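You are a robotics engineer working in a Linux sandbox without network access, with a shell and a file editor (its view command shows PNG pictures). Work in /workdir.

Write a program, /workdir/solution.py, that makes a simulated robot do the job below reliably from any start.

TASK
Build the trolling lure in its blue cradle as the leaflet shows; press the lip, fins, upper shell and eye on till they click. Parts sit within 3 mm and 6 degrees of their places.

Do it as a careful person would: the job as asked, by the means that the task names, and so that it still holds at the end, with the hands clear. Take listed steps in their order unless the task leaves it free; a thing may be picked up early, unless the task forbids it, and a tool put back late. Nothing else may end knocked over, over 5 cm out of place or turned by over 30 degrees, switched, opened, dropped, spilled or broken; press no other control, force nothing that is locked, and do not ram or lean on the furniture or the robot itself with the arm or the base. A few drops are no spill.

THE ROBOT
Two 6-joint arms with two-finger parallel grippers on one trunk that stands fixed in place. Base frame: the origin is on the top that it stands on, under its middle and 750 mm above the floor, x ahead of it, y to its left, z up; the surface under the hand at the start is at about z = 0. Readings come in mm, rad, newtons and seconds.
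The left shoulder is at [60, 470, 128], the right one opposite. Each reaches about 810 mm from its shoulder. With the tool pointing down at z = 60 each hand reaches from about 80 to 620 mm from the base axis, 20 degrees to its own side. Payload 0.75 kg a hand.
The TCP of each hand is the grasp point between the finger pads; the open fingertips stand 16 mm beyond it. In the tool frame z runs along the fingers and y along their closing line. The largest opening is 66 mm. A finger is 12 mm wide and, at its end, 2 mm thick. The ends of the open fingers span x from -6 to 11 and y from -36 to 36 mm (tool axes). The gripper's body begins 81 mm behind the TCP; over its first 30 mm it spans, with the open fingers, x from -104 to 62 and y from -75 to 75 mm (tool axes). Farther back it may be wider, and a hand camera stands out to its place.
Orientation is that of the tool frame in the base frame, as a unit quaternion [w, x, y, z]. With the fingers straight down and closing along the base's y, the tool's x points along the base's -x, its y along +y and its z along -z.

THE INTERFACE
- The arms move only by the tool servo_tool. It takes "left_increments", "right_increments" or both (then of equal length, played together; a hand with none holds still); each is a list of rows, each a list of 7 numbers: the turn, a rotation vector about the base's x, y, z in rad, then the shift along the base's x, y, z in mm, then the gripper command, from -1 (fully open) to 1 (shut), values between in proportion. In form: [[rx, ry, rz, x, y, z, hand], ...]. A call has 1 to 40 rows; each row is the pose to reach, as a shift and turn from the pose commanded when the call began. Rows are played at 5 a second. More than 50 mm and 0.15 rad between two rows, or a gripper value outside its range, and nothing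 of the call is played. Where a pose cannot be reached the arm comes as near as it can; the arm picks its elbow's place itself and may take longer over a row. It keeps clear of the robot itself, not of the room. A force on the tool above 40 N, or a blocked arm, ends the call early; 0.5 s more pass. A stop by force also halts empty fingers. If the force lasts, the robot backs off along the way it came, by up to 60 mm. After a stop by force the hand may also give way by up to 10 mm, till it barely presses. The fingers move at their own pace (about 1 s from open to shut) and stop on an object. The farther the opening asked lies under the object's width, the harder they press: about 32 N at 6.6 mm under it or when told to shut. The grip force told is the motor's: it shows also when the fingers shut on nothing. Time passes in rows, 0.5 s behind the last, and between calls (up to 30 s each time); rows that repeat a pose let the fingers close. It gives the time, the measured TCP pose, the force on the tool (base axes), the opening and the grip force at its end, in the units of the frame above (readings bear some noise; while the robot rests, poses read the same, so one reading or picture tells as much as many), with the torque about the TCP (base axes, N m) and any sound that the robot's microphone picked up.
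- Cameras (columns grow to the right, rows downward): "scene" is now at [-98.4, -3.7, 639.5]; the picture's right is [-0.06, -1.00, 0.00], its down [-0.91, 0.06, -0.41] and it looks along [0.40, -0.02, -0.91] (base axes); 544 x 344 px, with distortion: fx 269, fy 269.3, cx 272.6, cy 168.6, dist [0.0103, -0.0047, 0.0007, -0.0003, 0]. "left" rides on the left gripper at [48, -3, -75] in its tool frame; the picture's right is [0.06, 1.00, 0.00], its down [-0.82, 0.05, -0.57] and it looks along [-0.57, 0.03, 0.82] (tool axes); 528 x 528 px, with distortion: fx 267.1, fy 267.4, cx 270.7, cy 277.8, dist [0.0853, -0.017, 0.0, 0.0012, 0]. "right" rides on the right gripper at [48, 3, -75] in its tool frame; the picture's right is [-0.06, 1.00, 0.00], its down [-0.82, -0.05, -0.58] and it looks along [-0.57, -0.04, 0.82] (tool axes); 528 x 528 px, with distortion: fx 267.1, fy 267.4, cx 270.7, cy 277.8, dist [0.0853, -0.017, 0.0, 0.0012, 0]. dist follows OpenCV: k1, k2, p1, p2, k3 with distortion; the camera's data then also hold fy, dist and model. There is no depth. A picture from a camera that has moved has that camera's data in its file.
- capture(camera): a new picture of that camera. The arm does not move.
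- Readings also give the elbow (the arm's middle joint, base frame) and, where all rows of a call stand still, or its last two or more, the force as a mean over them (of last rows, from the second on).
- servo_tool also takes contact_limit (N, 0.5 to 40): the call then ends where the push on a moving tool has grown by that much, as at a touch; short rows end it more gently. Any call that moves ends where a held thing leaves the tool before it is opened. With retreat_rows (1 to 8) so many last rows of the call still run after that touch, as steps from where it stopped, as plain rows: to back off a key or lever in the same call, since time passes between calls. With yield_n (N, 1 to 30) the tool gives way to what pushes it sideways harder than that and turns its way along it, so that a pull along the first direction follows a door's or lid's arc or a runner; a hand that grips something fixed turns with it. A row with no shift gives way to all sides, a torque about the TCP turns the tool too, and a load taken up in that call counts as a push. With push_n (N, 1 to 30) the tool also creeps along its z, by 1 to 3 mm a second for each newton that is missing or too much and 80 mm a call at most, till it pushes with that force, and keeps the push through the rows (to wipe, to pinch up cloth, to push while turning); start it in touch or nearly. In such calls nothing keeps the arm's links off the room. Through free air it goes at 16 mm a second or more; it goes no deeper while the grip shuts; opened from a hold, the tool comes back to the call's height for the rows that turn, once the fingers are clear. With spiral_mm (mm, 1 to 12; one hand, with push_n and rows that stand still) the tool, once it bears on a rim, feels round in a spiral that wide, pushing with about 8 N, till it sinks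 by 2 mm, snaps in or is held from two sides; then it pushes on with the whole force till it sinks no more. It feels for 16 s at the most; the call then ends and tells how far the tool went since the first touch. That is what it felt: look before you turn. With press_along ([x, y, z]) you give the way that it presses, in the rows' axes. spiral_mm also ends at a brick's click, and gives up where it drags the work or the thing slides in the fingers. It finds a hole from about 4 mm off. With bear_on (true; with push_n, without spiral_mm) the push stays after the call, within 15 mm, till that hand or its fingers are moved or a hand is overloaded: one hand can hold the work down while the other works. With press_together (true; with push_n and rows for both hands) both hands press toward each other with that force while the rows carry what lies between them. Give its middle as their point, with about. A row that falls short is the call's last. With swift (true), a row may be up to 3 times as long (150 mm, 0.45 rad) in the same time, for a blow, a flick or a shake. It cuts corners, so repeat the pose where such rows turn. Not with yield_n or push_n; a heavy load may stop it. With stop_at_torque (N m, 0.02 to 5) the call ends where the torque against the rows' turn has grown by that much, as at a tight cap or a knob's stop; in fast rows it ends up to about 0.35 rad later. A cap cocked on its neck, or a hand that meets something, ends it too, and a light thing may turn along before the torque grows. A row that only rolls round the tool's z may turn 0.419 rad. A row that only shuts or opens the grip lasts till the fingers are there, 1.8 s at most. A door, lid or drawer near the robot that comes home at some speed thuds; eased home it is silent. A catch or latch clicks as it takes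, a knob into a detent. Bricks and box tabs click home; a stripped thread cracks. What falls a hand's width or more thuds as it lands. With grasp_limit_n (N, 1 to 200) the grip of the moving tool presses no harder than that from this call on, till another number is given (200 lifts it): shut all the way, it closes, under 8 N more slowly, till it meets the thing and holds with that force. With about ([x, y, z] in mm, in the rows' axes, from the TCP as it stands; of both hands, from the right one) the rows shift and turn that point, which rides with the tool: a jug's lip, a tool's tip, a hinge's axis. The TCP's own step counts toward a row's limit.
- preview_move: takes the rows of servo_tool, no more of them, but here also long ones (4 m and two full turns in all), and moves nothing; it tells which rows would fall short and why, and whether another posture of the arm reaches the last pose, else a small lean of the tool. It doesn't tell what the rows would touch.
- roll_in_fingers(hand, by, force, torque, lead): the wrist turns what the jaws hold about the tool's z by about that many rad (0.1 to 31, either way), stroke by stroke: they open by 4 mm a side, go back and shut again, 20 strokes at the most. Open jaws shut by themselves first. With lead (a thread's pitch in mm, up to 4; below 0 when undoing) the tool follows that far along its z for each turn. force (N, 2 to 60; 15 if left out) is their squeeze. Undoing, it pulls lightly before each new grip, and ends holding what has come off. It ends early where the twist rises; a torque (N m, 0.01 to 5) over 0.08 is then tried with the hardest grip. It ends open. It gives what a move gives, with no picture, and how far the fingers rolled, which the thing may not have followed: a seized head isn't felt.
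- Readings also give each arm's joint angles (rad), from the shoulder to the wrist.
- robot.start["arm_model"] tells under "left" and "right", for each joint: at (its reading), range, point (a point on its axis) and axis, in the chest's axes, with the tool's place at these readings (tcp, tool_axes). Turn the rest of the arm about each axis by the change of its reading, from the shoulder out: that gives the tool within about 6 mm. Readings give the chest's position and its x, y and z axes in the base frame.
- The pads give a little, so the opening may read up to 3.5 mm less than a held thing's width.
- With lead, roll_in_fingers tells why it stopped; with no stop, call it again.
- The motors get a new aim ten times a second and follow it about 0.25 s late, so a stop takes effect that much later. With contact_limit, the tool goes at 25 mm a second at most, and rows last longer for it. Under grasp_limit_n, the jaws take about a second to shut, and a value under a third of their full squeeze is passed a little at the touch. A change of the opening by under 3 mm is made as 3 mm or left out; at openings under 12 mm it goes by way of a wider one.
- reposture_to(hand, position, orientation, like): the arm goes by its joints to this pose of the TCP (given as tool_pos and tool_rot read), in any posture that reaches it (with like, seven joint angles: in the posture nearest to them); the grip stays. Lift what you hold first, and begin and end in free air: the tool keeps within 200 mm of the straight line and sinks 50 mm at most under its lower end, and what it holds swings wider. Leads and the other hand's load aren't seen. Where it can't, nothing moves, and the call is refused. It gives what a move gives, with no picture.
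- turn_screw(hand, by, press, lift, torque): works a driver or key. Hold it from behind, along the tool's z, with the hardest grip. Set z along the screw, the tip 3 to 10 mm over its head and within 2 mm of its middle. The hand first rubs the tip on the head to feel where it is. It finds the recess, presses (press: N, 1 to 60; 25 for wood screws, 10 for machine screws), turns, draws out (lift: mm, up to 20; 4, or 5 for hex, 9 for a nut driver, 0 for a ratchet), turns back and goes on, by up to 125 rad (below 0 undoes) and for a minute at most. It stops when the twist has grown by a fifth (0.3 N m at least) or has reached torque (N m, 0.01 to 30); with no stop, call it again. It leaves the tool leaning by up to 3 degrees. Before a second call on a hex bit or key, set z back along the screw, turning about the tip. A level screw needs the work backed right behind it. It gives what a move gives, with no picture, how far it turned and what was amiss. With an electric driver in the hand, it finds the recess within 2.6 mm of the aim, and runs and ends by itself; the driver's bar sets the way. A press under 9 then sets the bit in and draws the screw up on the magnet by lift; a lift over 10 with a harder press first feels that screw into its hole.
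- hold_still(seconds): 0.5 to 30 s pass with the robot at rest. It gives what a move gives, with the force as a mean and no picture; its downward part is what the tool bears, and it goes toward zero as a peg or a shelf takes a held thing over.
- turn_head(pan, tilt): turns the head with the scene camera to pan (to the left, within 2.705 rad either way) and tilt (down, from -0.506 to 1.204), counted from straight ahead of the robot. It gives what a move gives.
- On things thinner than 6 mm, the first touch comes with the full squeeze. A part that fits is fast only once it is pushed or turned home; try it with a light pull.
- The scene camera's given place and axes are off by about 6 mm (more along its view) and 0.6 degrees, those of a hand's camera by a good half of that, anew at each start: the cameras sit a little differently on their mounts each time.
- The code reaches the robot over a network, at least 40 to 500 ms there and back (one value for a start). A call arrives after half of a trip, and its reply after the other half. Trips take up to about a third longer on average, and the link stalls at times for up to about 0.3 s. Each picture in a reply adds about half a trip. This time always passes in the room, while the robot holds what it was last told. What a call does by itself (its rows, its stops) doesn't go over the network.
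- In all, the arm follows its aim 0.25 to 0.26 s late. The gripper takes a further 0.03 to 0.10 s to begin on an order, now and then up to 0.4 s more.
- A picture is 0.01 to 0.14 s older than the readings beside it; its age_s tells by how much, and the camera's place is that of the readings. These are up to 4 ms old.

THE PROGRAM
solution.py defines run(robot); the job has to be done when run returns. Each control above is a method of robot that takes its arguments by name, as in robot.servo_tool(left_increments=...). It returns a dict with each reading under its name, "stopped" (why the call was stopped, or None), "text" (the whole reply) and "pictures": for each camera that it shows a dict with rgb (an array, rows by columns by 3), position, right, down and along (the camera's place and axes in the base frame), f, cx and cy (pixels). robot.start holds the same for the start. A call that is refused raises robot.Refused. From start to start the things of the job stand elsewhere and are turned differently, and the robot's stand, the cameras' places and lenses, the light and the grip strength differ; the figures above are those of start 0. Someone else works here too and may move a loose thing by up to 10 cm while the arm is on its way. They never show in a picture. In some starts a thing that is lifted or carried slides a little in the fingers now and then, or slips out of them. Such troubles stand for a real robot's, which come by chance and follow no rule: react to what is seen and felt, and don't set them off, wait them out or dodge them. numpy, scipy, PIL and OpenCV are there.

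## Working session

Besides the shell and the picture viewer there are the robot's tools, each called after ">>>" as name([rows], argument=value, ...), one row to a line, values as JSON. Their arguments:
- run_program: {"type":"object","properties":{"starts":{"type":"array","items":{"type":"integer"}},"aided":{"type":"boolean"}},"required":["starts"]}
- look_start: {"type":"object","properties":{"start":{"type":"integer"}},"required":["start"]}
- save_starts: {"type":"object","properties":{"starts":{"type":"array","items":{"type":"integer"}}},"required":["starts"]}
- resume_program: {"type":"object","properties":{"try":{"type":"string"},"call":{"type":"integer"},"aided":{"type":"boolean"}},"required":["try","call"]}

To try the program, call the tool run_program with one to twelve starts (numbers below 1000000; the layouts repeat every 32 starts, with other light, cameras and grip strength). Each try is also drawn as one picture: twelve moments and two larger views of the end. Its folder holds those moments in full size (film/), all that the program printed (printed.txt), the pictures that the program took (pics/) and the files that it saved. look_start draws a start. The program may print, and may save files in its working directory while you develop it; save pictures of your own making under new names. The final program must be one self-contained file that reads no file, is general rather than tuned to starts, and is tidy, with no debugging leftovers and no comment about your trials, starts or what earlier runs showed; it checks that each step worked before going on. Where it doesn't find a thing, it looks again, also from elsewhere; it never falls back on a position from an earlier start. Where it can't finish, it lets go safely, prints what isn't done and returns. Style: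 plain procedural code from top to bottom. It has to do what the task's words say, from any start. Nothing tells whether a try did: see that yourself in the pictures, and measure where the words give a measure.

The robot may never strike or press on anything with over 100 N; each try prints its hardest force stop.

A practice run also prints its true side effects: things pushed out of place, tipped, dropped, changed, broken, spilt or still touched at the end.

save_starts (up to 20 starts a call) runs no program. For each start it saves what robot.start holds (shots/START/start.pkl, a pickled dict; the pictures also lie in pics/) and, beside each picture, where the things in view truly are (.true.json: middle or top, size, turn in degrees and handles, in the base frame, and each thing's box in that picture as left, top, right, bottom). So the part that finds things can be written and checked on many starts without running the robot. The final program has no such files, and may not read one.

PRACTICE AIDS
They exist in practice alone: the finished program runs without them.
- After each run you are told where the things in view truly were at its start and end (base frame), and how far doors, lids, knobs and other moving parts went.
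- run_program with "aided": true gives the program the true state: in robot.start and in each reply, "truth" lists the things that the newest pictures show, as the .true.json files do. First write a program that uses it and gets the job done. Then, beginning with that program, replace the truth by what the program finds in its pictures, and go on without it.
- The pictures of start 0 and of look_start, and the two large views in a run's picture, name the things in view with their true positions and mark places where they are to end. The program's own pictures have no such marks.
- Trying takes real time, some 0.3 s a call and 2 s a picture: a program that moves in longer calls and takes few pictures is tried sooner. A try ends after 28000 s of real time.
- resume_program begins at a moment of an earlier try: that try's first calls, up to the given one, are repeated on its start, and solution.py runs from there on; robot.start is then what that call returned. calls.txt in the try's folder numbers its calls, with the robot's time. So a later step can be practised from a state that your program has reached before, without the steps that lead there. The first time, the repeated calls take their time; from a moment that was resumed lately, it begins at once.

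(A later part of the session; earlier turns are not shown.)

View /workdir/v/a.png

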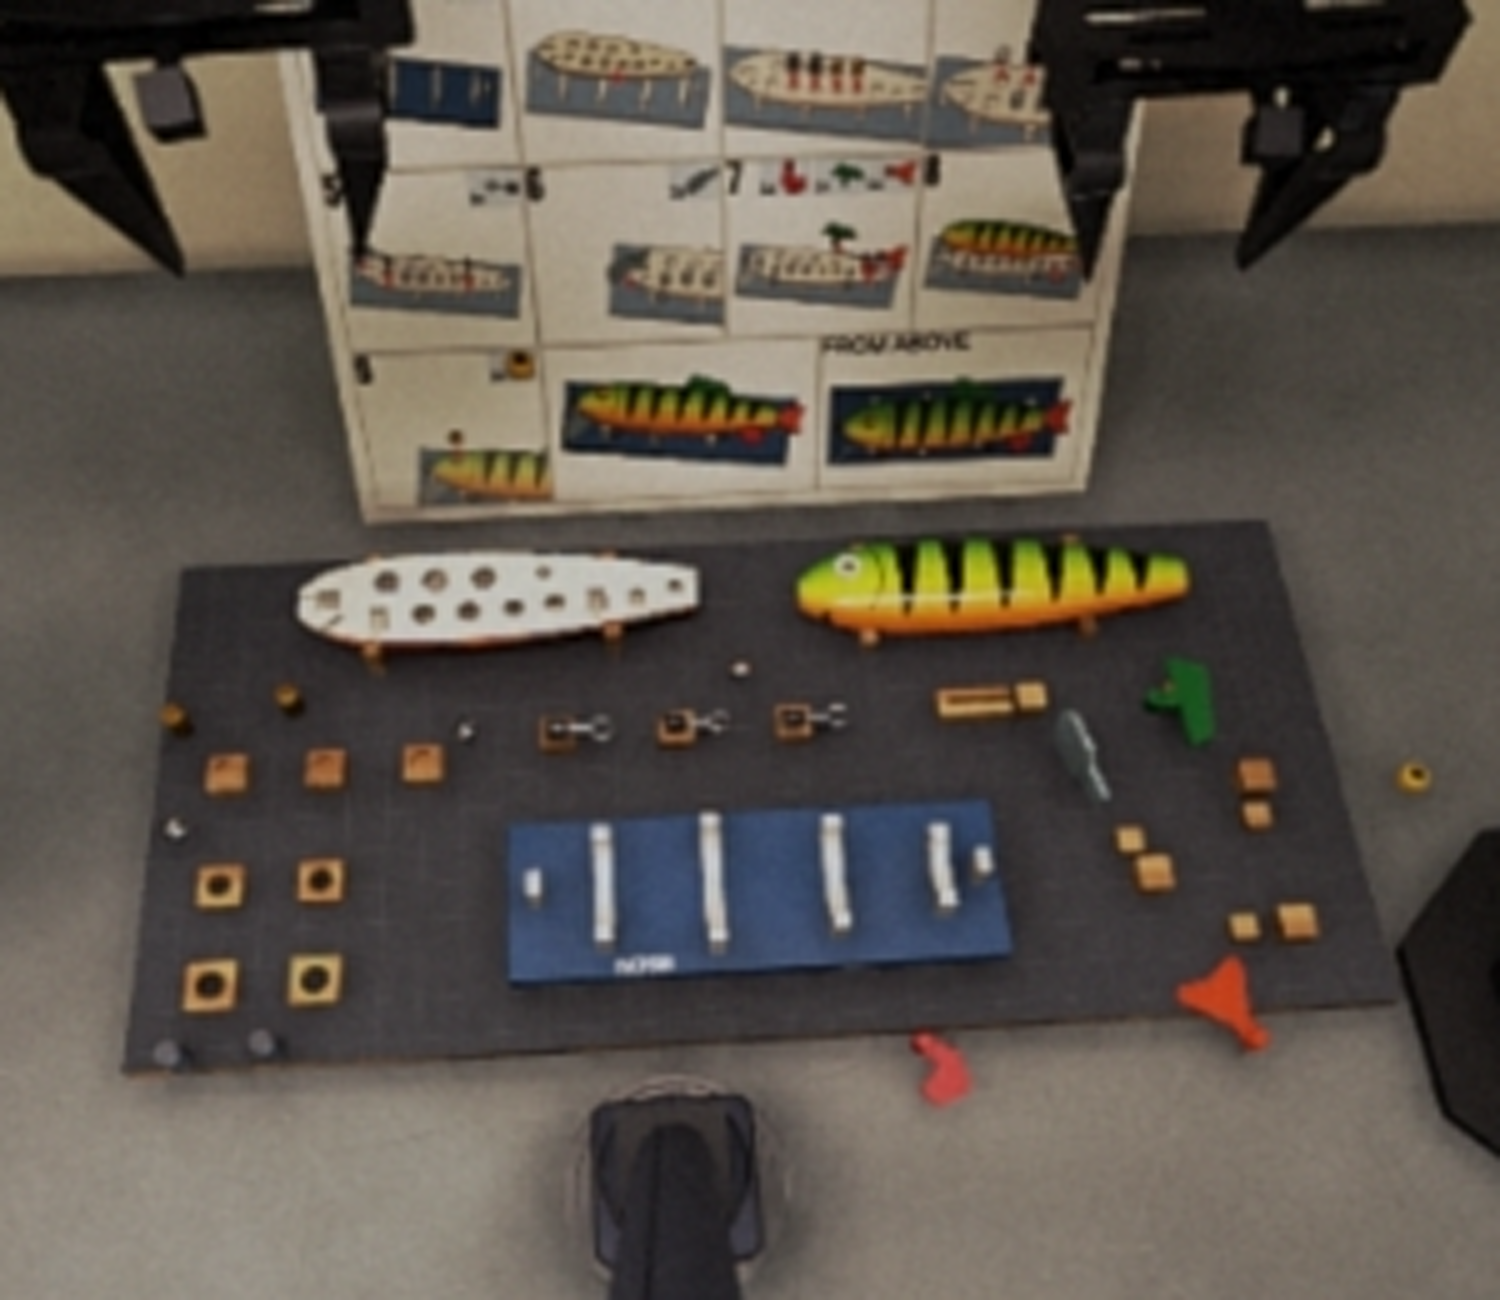

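View /workdir/v/b.png

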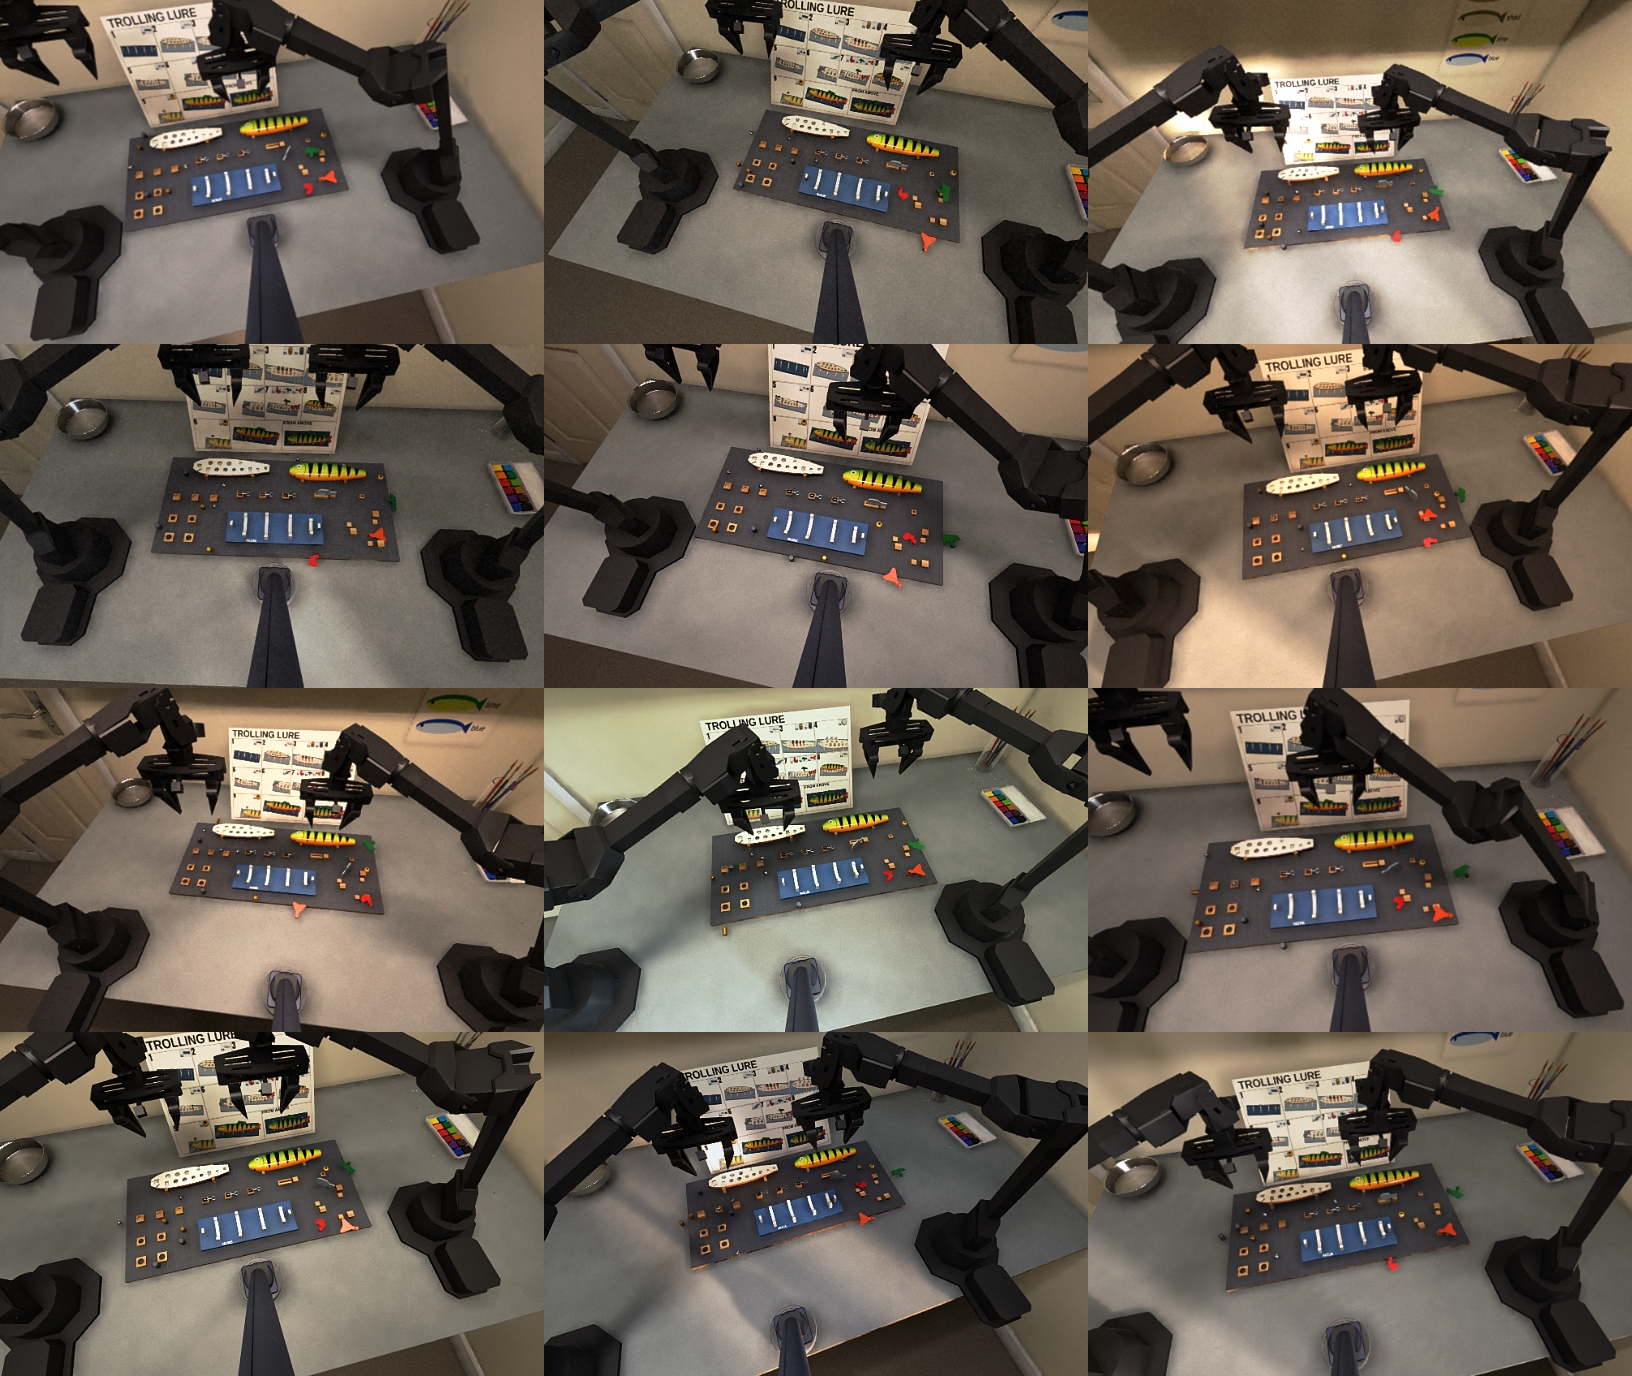

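```bash
cd /workdir; python3 -c "
import json,collections
D=collections.defaultdict(list)
for i in range(16):
    seen=set()
    for c in ['scene','left','right']:
        for t in json.load(open(f'shots/{i}/pics/000_{c}.true.json'))['things']:
            key=(t['name'],tuple(t['centre']))
            if key in seen: continue
            seen.add(key)
            D[t['name']].append((i,t['centre'],t['yaw'],t['tilt'],t['foot_top_z'],t['size'],{k:v for k,v in t.items() if k not in ('name','centre','yaw','tilt','foot_top_z','size','box')}))
for k,v in D.items():
    print(k,v[0][5])
    for x in v: print('  ',x[0],[int(a) for a in x[1]],int(x[2]),x[3],[int(a) for a in x[4]],x[6] or '')
"
```

```text
lower lure shell [212.0, 54.0, 19.0]
   0 [318, 79, 24] -90 0 [15, 34] 
   1 [318, 179, 24] -90 0 [15, 34] 
   2 [318, 129, 24] -90 0 [15, 34] 
   3 [418, 129, 24] -90 0 [15, 34] 
   4 [318, 129, 24] -90 0 [15, 34] 
   5 [318, 179, 24] -90 0 [15, 34] 
   6 [318, 79, 24] -90 0 [15, 34] 
   7 [468, 179, 24] -90 0 [15, 34] 
   8 [418, 29, 24] -90 0 [15, 34] 
   9 [318, 179, 24] -90 0 [15, 34] 
   10 [318, 129, 24] -90 0 [15, 34] 
   11 [468, 29, 24] -90 0 [15, 34] 
   12 [418, 79, 24] -90 0 [15, 34] 
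   13 [368, 129, 24] -90 0 [15, 34] 
   14 [318, 129, 24] -90 0 [15, 34] 
   15 [318, 179, 24] -90 0 [15, 34] 
lead ballast weight [13.0, 13.0, 22.0]
   0 [79, 189, 21] -161 0 [10, 32] 
   0 [77, 232, 21] 12 0 [10, 32] 
   1 [160, 295, 21] 25 0 [10, 32] 
   1 [357, 308, 21] 18 0 [10, 32] 
   2 [86, 285, 21] -32 0 [10, 32] 
   2 [191, 165, 21] 180 0 [10, 32] 
   3 [239, 266, 21] -90 0 [10, 32] 
   3 [166, 194, 11] 41 0 [0, 22] 
   4 [300, 257, 21] 109 0 [10, 32] 
   4 [138, 299, 21] -150 0 [10, 32] 
   5 [65, 103, 11] -116 0 [0, 22] 
   5 [117, 211, 21] 63 0 [10, 32] 
   6 [213, 236, 21] 2 0 [10, 32] 
   6 [182, 101, 21] -176 0 [10, 32] 
   7 [233, 255, 21] 38 0 [10, 32] 
   7 [421, 321, 21] 51 0 [10, 32] 
   8 [177, -19, 21] 94 0 [10, 32] 
   8 [326, 151, 21] -52 0 [10, 32] 
   9 [129, 236, 21] -1 0 [10, 32] 
   9 [64, 147, 11] 1 0 [0, 22] 
   10 [94, 231, 21] 30 0 [10, 32] 
   10 [138, 168, 21] -137 0 [10, 32] 
   11 [455, 167, 21] -162 0 [10, 32] 
   11 [350, 86, 21] -12 0 [10, 32] 
   12 [322, 280, 11] 21 0 [0, 22] 
   12 [338, 235, 21] -151 0 [10, 32] 
   13 [314, 237, 21] -151 0 [10, 32] 
   13 [270, 250, 21] 74 0 [10, 32] 
   14 [99, 239, 21] -161 0 [10, 32] 
   14 [191, 292, 21] 26 0 [10, 32] 
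   15 [78, 272, 21] -22 0 [10, 32] 
   15 [81, 54, 21] 11 0 [10, 32] 
brass ballast weight [11.0, 11.0, 20.0]
   0 [266, 190, 20] 122 0 [10, 30] 
   0 [257, 248, 20] -20 0 [10, 30] 
   1 [316, 320, 20] -152 0 [10, 30] 
   1 [159, 238, 20] 2 0 [10, 30] 
   2 [149, 322, 10] 98 0 [0, 20] 
   2 [131, 280, 20] -166 0 [10, 30] 
   3 [353, 268, 20] 116 0 [10, 30] 
   3 [194, 236, 20] -23 0 [10, 30] 
   4 [197, 195, 20] 141 0 [10, 30] 
   4 [81, 162, 20] -64 0 [10, 30] 
   5 [96, 306, 20] 59 0 [10, 30] 
   5 [78, 24, 20] -99 0 [10, 30] 
   6 [320, 208, 20] -160 0 [10, 30] 
   6 [78, -4, 20] 0 0 [10, 30] 
   7 [225, 100, 20] -31 0 [10, 30] 
   7 [532, 287, 5] -90 90 [0, 11] 
   8 [151, 174, 5] -88 90 [-2, 13] 
   8 [304, 203, 20] 92 0 [10, 30] 
   9 [220, 370, 5] -1 90 [-2, 13] 
   9 [133, 338, 20] -13 0 [10, 30] 
   10 [169, 163, 20] 66 0 [10, 30] 
   10 [202, 207, 20] 147 0 [10, 30] 
   11 [368, 227, 10] 32 0 [0, 20] 
   11 [375, 196, 20] -72 0 [10, 30] 
   12 [384, 211, 20] -16 0 [10, 30] 
   12 [294, 195, 20] 8 0 [10, 30] 
   13 [272, 307, 20] -163 0 [10, 30] 
   13 [210, 319, 10] 164 0 [0, 20] 
   14 [252, 284, 20] 167 0 [10, 30] 
   14 [283, 304, 20] -131 0 [10, 30] 
   15 [78, 167, 20] 57 0 [10, 30] 
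   15 [77, 86, 20] -50 0 [10, 30] 
rattle ball [12.0, 12.0, 12.0]
   0 [197, 245, 16] 42 0 [10, 22] 
   0 [246, 99, 16] -28 0 [10, 22] 
   0 [275, -48, 16] -9 0 [10, 22] 
   1 [257, 349, 16] -132 0 [10, 22] 
   1 [370, 185, 6] 178 0 [0, 12] 
   1 [230, 191, 16] 136 0 [10, 22] 
   2 [266, 328, 6] -143 0 [0, 12] 
   2 [268, 201, 16] -90 0 [10, 22] 
   3 [207, 152, 16] -69 0 [10, 22] 
   3 [326, 220, 24] -90 0 [18, 30] 
   3 [349, 169, 16] -19 0 [10, 22] 
   4 [270, 148, 16] -160 0 [10, 22] 
   4 [371, -59, 6] -145 0 [0, 12] 
   5 [270, 334, 16] 9 0 [10, 22] 
   5 [370, 277, 6] -42 0 [0, 12] 
   5 [245, 232, 16] -5 0 [10, 22] 
   6 [226, 170, 24] -90 0 [18, 30] 
   6 [295, -59, 16] 78 0 [10, 22] 
   7 [470, 321, 16] -44 0 [10, 22] 
   7 [391, 240, 16] -169 0 [10, 22] 
   7 [389, 185, 16] 31 0 [10, 22] 
   8 [294, 58, 16] -91 0 [10, 22] 
   8 [346, 63, 16] -72 0 [10, 22] 
   8 [364, 93, 16] 115 0 [10, 22] 
   9 [320, 355, 16] -62 0 [10, 22] 
   9 [226, 270, 24] -90 0 [18, 30] 
   9 [206, 212, 16] 17 0 [10, 22] 
   10 [233, 329, 6] 76 0 [0, 12] 
   10 [265, 164, 16] -72 0 [10, 22] 
   10 [559, 186, 6] 81 31 [-3, 15] 
   11 [376, 120, 24] -90 0 [18, 30] 
   11 [395, 79, 16] 115 0 [10, 22] 
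   12 [234, 138, 16] -5 0 [10, 22] 
   12 [368, 167, 16] 78 0 [10, 22] 
   12 [370, -32, 16] 28 0 [10, 22] 
   13 [275, 131, 16] -91 0 [10, 22] 
   13 [259, 44, 16] -151 0 [10, 22] 
   14 [293, 187, 16] -167 165 [8, 24] 
   14 [268, 131, 16] -41 0 [10, 22] 
   15 [222, 467, 6] 147 116 [-4, 16] 
   15 [254, 237, 16] 13 0 [10, 22] 
   15 [224, 187, 16] -115 0 [10, 22] 
hook swivel [36.0, 12.0, 10.0]
   0 [240, 38, 23] -90 0 [18, 28] 
   0 [240, -24, 23] -90 0 [18, 28] 
   0 [240, -86, 23] -90 0 [18, 28] 
   1 [240, 138, 23] -90 0 [18, 28] 
   1 [240, 76, 23] -90 0 [18, 28] 
   1 [240, 14, 23] -90 0 [18, 28] 
   2 [240, 88, 23] -90 0 [18, 28] 
   2 [240, 26, 23] -90 0 [18, 28] 
   2 [240, -36, 23] -90 0 [18, 28] 
   3 [340, 88, 23] -90 0 [18, 28] 
   3 [340, 26, 23] -90 0 [18, 28] 
   3 [340, -36, 23] -90 0 [18, 28] 
   4 [240, 88, 23] -90 0 [18, 28] 
   4 [240, 26, 23] -90 0 [18, 28] 
   4 [240, -36, 23] -90 0 [18, 28] 
   5 [240, 138, 23] -90 0 [18, 28] 
   5 [240, 76, 23] -90 0 [18, 28] 
   5 [240, 14, 23] -90 0 [18, 28] 
   6 [240, 38, 23] -90 0 [18, 28] 
   6 [240, -24, 23] -90 0 [18, 28] 
   6 [240, -86, 23] -90 0 [18, 28] 
   7 [390, 138, 23] -90 0 [18, 28] 
   7 [390, 76, 23] -90 0 [18, 28] 
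   7 [390, 14, 23] -90 0 [18, 28] 
   8 [340, -12, 23] -90 0 [18, 28] 
   8 [340, -74, 23] -90 0 [18, 28] 
   8 [340, -136, 23] -90 0 [18, 28] 
   9 [240, 138, 23] -90 0 [18, 28] 
   9 [240, 76, 23] -90 0 [18, 28] 
   9 [240, 14, 23] -90 0 [18, 28] 
   10 [240, 88, 23] -90 0 [18, 28] 
   10 [240, 26, 23] -90 0 [18, 28] 
   10 [240, -36, 23] -90 0 [18, 28] 
   11 [390, -12, 23] -90 0 [18, 28] 
   11 [390, -74, 23] -90 0 [18, 28] 
   11 [390, -136, 23] -90 0 [18, 28] 
   12 [340, 38, 23] -90 0 [18, 28] 
   12 [340, -24, 23] -90 0 [18, 28] 
   12 [340, -86, 23] -90 0 [18, 28] 
   13 [290, 88, 23] -90 0 [18, 28] 
   13 [290, 26, 23] -90 0 [18, 28] 
   13 [290, -36, 23] -90 0 [18, 28] 
   14 [240, 88, 23] -90 0 [18, 28] 
   14 [240, 26, 23] -90 0 [18, 28] 
   14 [240, -36, 23] -90 0 [18, 28] 
   15 [240, 138, 23] -90 0 [18, 28] 
   15 [240, 76, 23] -90 0 [18, 28] 
   15 [240, 14, 23] -90 0 [18, 28] 
diving lip [40.0, 34.0, 36.0]
   0 [205, -220, 26] 158 4 [6, 46] 
   1 [208, -107, 26] 103 4 [6, 46] 
   2 [246, -133, 31] -130 0 [13, 49] 
   3 [346, -133, 31] -130 0 [13, 49] 
   4 [246, -133, 31] -130 0 [13, 49] 
   5 [246, -83, 31] -130 0 [13, 49] 
   6 [227, -227, 26] -15 4 [6, 46] 
   7 [348, -160, 26] 107 4 [6, 46] 
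   8 [332, -220, 29] -94 2 [10, 47] 
   9 [223, -120, 26] 72 4 [6, 46] 
   10 [212, -227, 26] -165 4 [6, 46] 
   11 [378, -250, 26] -151 4 [6, 46] 
   12 [346, -183, 31] -130 0 [13, 49] 
   13 [278, -87, 12] 9 90 [-15, 38] 
   14 [247, -142, 26] 141 4 [6, 46] 
   15 [246, -83, 31] -130 0 [13, 49] 
tail fin [46.0, 48.0, 12.0]
   0 [74, -274, 12] 28 0 [6, 18] 
   1 [113, -207, 24] -90 0 [18, 30] 
   2 [53, -229, 9] -10 8 [-1, 18] 
   3 [221, -272, 24] 144 0 [18, 30] 
   4 [137, -259, 14] -82 7 [6, 23] 
   5 [66, -146, 10] 52 14 [-4, 24] 
   6 [152, -252, 24] -75 25 [6, 42] 
   7 [208, -22, 9] -9 9 [-1, 19] 
   8 [213, -357, 24] -90 0 [18, 30] 
   9 [97, -223, 19] 79 29 [0, 39] 
   10 [82, -248, 16] 64 12 [5, 27] 
   11 [216, -275, 9] 78 24 [-8, 26] 
   12 [213, -307, 24] -90 0 [18, 30] 
   13 [163, -257, 24] -90 0 [18, 30] 
   14 [161, -263, 19] 178 19 [6, 32] 
   15 [152, -166, 21] 100 14 [9, 34] 
back fin [54.0, 38.0, 12.0]
   0 [239, -281, 22] -172 0 [16, 28] 
   1 [202, -185, 19] -104 16 [4, 33] 
   2 [195, -262, 24] -173 0 [18, 30] 
   3 [312, -307, 14] 81 10 [4, 24] 
   4 [237, -316, 9] -174 32 [-9, 27] 
   5 [191, -281, 7] -63 12 [-6, 20] 
   6 [205, -380, 4] 170 10 [-6, 14] 
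   7 [467, -248, 14] 40 10 [4, 24] 
   8 [305, -399, 14] 62 10 [4, 24] 
   9 [208, -311, 4] -53 10 [-6, 14] 
   10 [259, -312, 11] 58 23 [-8, 29] 
   11 [345, -452, 4] -75 10 [-6, 14] 
   12 [341, -391, 4] 50 10 [-6, 14] 
   13 [238, -261, 24] -90 0 [18, 30] 
   14 [192, -358, 4] -16 10 [-6, 14] 
   15 [216, -298, 4] -69 10 [-6, 14] 
belly fin [29.0, 36.0, 12.0]
   0 [52, -129, 4] 143 171 [-6, 14] 
   1 [96, -145, 14] 48 9 [4, 24] 
   2 [170, -158, 14] -79 9 [4, 24] 
   3 [164, -141, 9] -128 31 [-8, 26] 
   4 [66, -97, 9] -144 30 [-7, 26] 
   5 [172, -174, 14] 115 9 [4, 24] 
   6 [76, -238, 14] 151 9 [4, 24] 
   7 [253, -210, 23] 104 34 [6, 40] 
   8 [220, -280, 14] 44 9 [4, 24] 
   9 [137, -126, 14] 51 9 [4, 24] 
   10 [106, -180, 14] 43 9 [4, 24] 
   11 [331, -311, 14] -42 9 [4, 24] 
   12 [157, -145, 8] -95 28 [-8, 24] 
   13 [175, -176, 14] -66 9 [4, 24] 
   14 [63, -172, 9] -139 31 [-8, 26] 
   15 [48, -79, 4] 163 9 [-6, 14] 
upper lure shell [212.0, 54.0, 19.0]
   0 [318, -190, 30] -90 0 [20, 39] 
   1 [318, -90, 30] -90 0 [20, 39] 
   2 [318, -140, 30] -90 0 [20, 39] 
   3 [418, -140, 30] -90 0 [20, 39] 
   4 [318, -140, 30] -90 0 [20, 39] 
   5 [318, -90, 30] -90 0 [20, 39] 
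   6 [318, -190, 30] -90 0 [20, 39] 
   7 [468, -90, 30] -90 0 [20, 39] 
   8 [418, -240, 30] -90 0 [20, 39] 
   9 [318, -90, 30] -90 0 [20, 39] 
   10 [318, -140, 30] -90 0 [20, 39] 
   11 [468, -240, 30] -90 0 [20, 39] 
   12 [418, -190, 30] -90 0 [20, 39] 
   13 [368, -140, 30] -90 0 [20, 39] 
   14 [318, -140, 30] -90 0 [20, 39] 
   15 [318, -90, 30] -90 0 [20, 39] 
lure eye [14.0, 14.0, 14.0]
   2 [263, -290, 17] -125 0 [10, 24] 
   4 [308, -289, 17] -43 0 [10, 24] 
   6 [213, -303, 17] 45 0 [10, 24] 
   11 [385, -371, 17] 50 0 [10, 24] 
   13 [267, -349, 7] -123 0 [0, 14] 
   14 [270, -333, 7] 124 0 [0, 14] 
```

```bash
cd /workdir
cat > solution.py <<'EOF'
import numpy as np, cv2, os, pickle, sys
from scipy.spatial.transform import Rotation as Rot

def quat(q): return Rot.from_quat([q[1],q[2],q[3],q[0]])
DOWN=Rot.from_matrix([[-1,0,0],[0,1,0],[0,0,-1]])
def run(robot):
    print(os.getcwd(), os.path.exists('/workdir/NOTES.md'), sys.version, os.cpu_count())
    s=robot.start
    cmd={h:[np.array(s[h+'_tool_pos']),quat(s[h+'_tool_rot'])] for h in ('left','right')}
    def move(h,p,R,g=-1):
        p0,R0=cmd[h]; d=np.array(p)-p0; rv=(R*R0.inv()).as_rotvec()
        n=int(max(2,np.ceil(np.linalg.norm(d)/25),np.ceil(np.linalg.norm(rv)/0.1)))
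        rows=[[*(rv*k/n),*(d*k/n),g] for k in list(range(1,n+1))+[n,n]]
        r=robot.servo_tool(**{h+'_increments':rows})
        cmd[h]=[np.array(p,float),R]
        print('cmd',p,'got',r[h+'_tool_pos'],np.round((quat(r[h+'_tool_rot'])*R.inv()).as_rotvec(degrees=True),1),r['stopped'],list(r['pictures']))
        return r
    r=move('left',[250,300,270],DOWN)
    print(r['text']); print([k for k in r])
    for (x,y,z,t) in [(300,-50,220,40),(370,50,130,35),(370,-50,130,35),(370,-150,130,35),(390,50,200,35),(390,-50,200,35),(390,-150,200,35),(350,-50,90,25)]:
        r=move('right',[x,y,z],Rot.from_euler('y',-t,degrees=True)*DOWN)
        r=robot.capture(camera='right')
    print(r['text'])
EOF
```

```text
(no output)
```

>>> run_program(starts=[0], aided=true)

```text
start 0: the program ran to its end; ended at 23 s after 17 calls; force stops 0; side effects: none; picture: runs/003_start0/film.png
truly, at the start (base frame, mm): lower lure shell middle [318.0, 79.0, 24.0], turned -90.0 degrees; lead ballast weight middle [79.0, 189.0, 21.0], turned -161.0 degrees; lead ballast weight middle [77.0, 232.0, 21.0], turned 12.0 degrees; brass ballast weight middle [266.0, 190.0, 20.0], turned 122.0 degrees; brass ballast weight middle [257.0, 248.0, 20.0], turned -20.0 degrees; rattle ball middle [197.0, 245.0, 16.0], turned 42.0 degrees; rattle ball middle [246.0, 99.0, 16.0], turned -28.0 degrees; rattle ball middle [275.0, -48.0, 16.0], turned -9.0 degrees; hook swivel middle [240.0, 38.0, 23.0], turned -90.0 degrees; hook swivel middle [240.0, -24.0, 23.0], turned -90.0 degrees; hook swivel middle [240.0, -86.0, 23.0], turned -90.0 degrees; diving lip middle [205.0, -220.0, 26.0], turned 158.0 degrees; tail fin middle [74.0, -274.0, 12.0], turned 28.0 degrees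; back fin middle [239.0, -281.0, 22.0], turned -172.0 degrees; belly fin middle [52.0, -129.0, 4.0], turned 143.0 degrees; upper lure shell middle [318.0, -190.0, 30.0], turned -90.0 degrees
truly, at the end (base frame, mm): lower lure shell middle [318.0, 79.0, 24.0], turned -90.0 degrees; lead ballast weight middle [79.0, 189.0, 21.0], turned -161.0 degrees; lead ballast weight middle [77.0, 232.0, 21.0], turned 12.0 degrees; brass ballast weight middle [266.0, 190.0, 20.0], turned 122.0 degrees; brass ballast weight middle [257.0, 248.0, 20.0], turned -20.0 degrees; rattle ball middle [197.0, 245.0, 16.0], turned 42.0 degrees; rattle ball middle [246.0, 99.0, 16.0], turned -28.0 degrees; rattle ball middle [275.0, -48.0, 16.0], turned -9.0 degrees; hook swivel middle [240.0, 38.0, 23.0], turned -90.0 degrees; hook swivel middle [240.0, -24.0, 23.0], turned -90.0 degrees; hook swivel middle [240.0, -86.0, 23.0], turned -90.0 degrees; diving lip middle [205.0, -220.0, 26.0], turned 158.0 degrees; tail fin middle [74.0, -274.0, 12.0], turned 28.0 degrees; back fin middle [239.0, -281.0, 22.0], turned -172.0 degrees; belly fin middle [52.0, -129.0, 4.0], turned 143.0 degrees; upper lure shell middle [318.0, -190.0, 30.0], turned -90.0 degrees
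/workdir/runs/003_start0 True 3.13.15 (main, Aug  5 2026, 12:25:43) [GCC 15.3.0] 2
cmd [250, 300, 270] got [248.9, 299.4, 273.7] [ 0.1  0.1 -0.2] None []
t: 2.6
left_tool_pos: [248.9, 299.4, 273.7]
left_tool_rot: [-0.001, 0.002, 1.0, 0.001]
left_ft_force: [2.7, -2.1, 1.7]
left_mean force: [2.1, -1.92, 1.8]
left_wrist_torque: [0.12, 0.0, 0.03]
left_gripper_width: 66.0
left_grasp_force: 0.2
left_joint angles: [0.735, -0.333, 0.0, 1.763, 0.0, 1.716, 0.73]
left_elbow: [29.1, 498.0, 431.1]
right_tool_pos: [351.2, -227.1, 225.8]
right_tool_rot: [-0.004, -0.001, 1.0, -0.001]
right_ft_force: [0.2, 0.0, -0.9]
right_mean force: [-0.42, -0.18, -0.8]
right_wrist_torque: [0.01, -0.06, 0.07]
right_gripper_width: 66.0
right_grasp_force: 0.0
right_joint angles: [0.693, 0.072, 0.0, 1.491, 0.003, 1.588, 0.691]
right_elbow: [122.1, -418.0, 423.0]
left joints allow a turn about the tool's z of: [3.665, -2.269]
chest position: [-0.0, 0.0, 127.8]
chest axes: [[1.0, 0.0, 0.0], [0.0, 1.0, 0.0], [0.0, 0.0, 1.0]]
head pan, tilt: [-0.061, 1.154]
['stopped', 'text', 't', 'left_tool_pos', 'left_tool_rot', 'left_ft_force', 'left_mean force', 'left_wrist_torque', 'left_gripper_width', 'left_grasp_force', 'left_joint angles', 'left_elbow', 'right_tool_pos', 'right_tool_rot', 'right_ft_force', 'right_mean force', 'right_wrist_torque', 'right_gripper_width', 'right_grasp_force', 'right_joint angles', 'right_elbow', "left joints allow a turn about the tool's z of", 'chest position', 'chest axes', 'head pan, tilt', 'truth', 'pictures']
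cmd [300, -50, 220] got [298.3, -51.9, 219.6] [ 0.  -0.2  0.3] None []
cmd [370, 50, 130] got [367.1, 48.1, 128.1] [-0.2 -0.3  0.5] None []
cmd [370, -50, 130] got [367.6, -49.5, 112.9] [-1.8  0.7  0.4] None []
cmd [370, -150, 130] got [367.7, -149.8, 120.9] [-1.   0.7  0.3] None []
cmd [390, 50, 200] got [388.8, 47.3, 197.3] [-0.  -0.2  0.5] None []
cmd [390, -50, 200] got [388.2, -47.4, 181.9] [-1.8  0.9  0.5] None []
cmd [390, -150, 200] got [388.6, -148.2, 189.7] [-1.3  0.7  0.3] None []
cmd [350, -50, 90] got [348.1, -55.3, 89.5] [-0.1 -0.4  0.1] None []
taken
```

```bash
cd /workdir; ls runs/003_start0 runs/003_start0/pics; cat runs/003_start0/calls.txt | head; python3 -c "
import cv2,numpy as np,glob
fs=sorted(glob.glob('runs/003_start0/pics/*right.png'))[1:]
ims=[cv2.imread(f)[::-1,::-1] for f in fs]
ims+= [ims[0]*0]*(9-len(ims))
cv2.imwrite('v/b.png',np.vstack([np.hstack(ims[i*3:i*3+3]) for i in range(3)]))
"
```

```text
runs/003_start0:
calls.txt
film
film.png
pics
printed.txt
solution.py

runs/003_start0/pics:
000_left.json
000_left.png
000_right.json
000_right.png
000_scene.json
000_scene.png
004_right.json
004_right.png
006_right.json
006_right.png
008_right.json
008_right.png
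011_right.json
011_right.png
014_right.json
014_right.png
016_right.json
016_right.png
018_right.json
018_right.png
021_right.json
021_right.png
1 2.6 s servo_tool
2 5.3 s servo_tool
3 5.5 s capture
4 8.0 s servo_tool
5 8.2 s capture
6 10.2 s servo_tool
7 10.4 s capture
8 12.4 s servo_tool
9 12.6 s capture
10 15.6 s servo_tool
```

View /workdir/v/b.png

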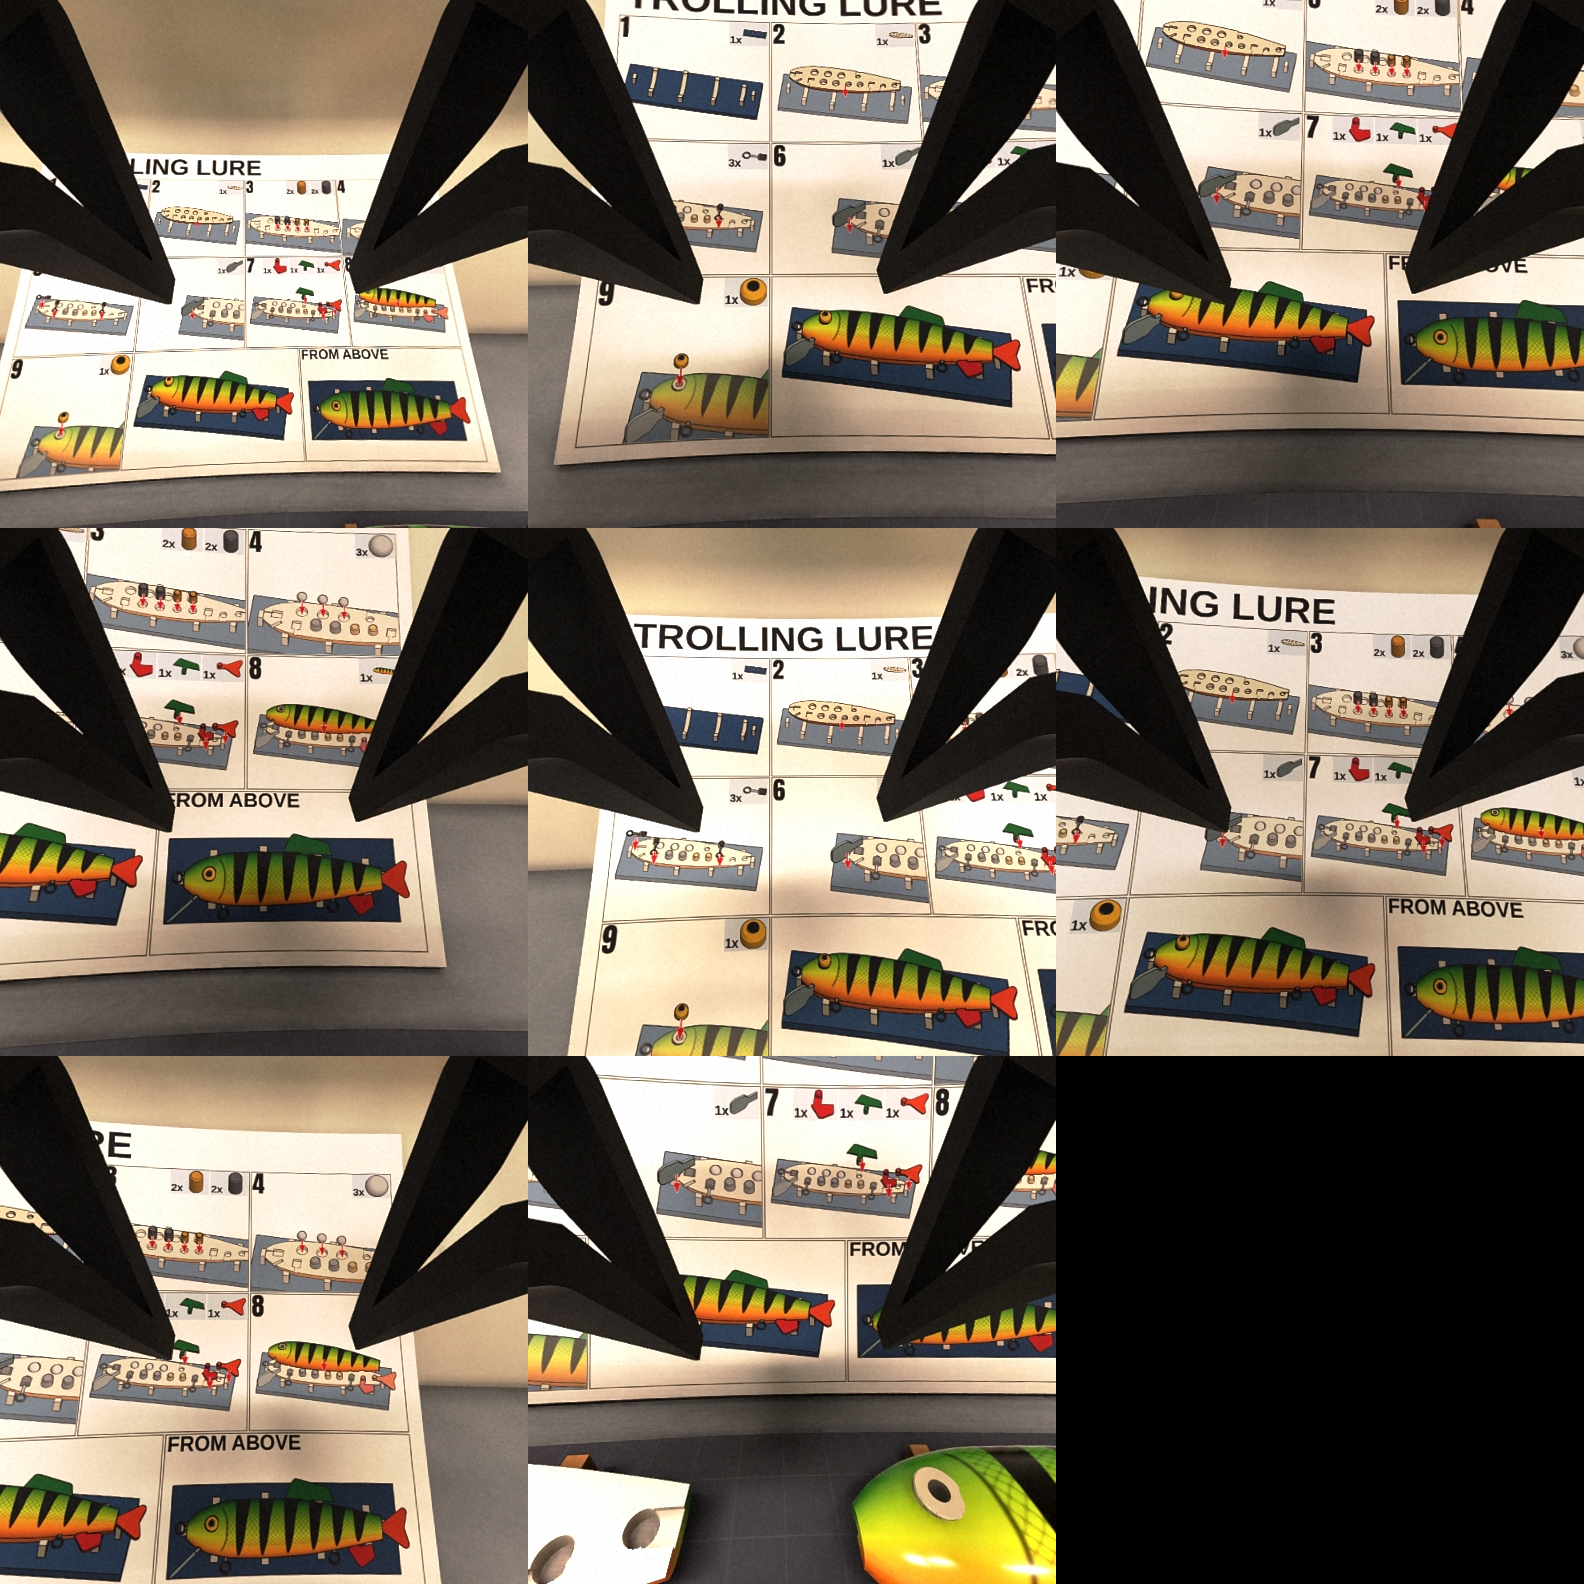

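```bash
cd /workdir; python3 -c "
import cv2,numpy as np,glob
im=cv2.imread('v/b.png')
def c(x,y,w,h,f): return cv2.resize(im[y:y+h,x:x+w],None,fx=f,fy=f,interpolation=cv2.INTER_CUBIC)
a=np.vstack([np.hstack([c(150,810,280,130,3),c(770,930,280,130,3)]),np.hstack([c(640,1090,280,130,3),c(600,770,280,130,3)]),np.hstack([c(80,528,280,130,3),c(700,1100,280,130,3)])])
cv2.imwrite('v/a.png',a)
"
```

```text
(no output)
```

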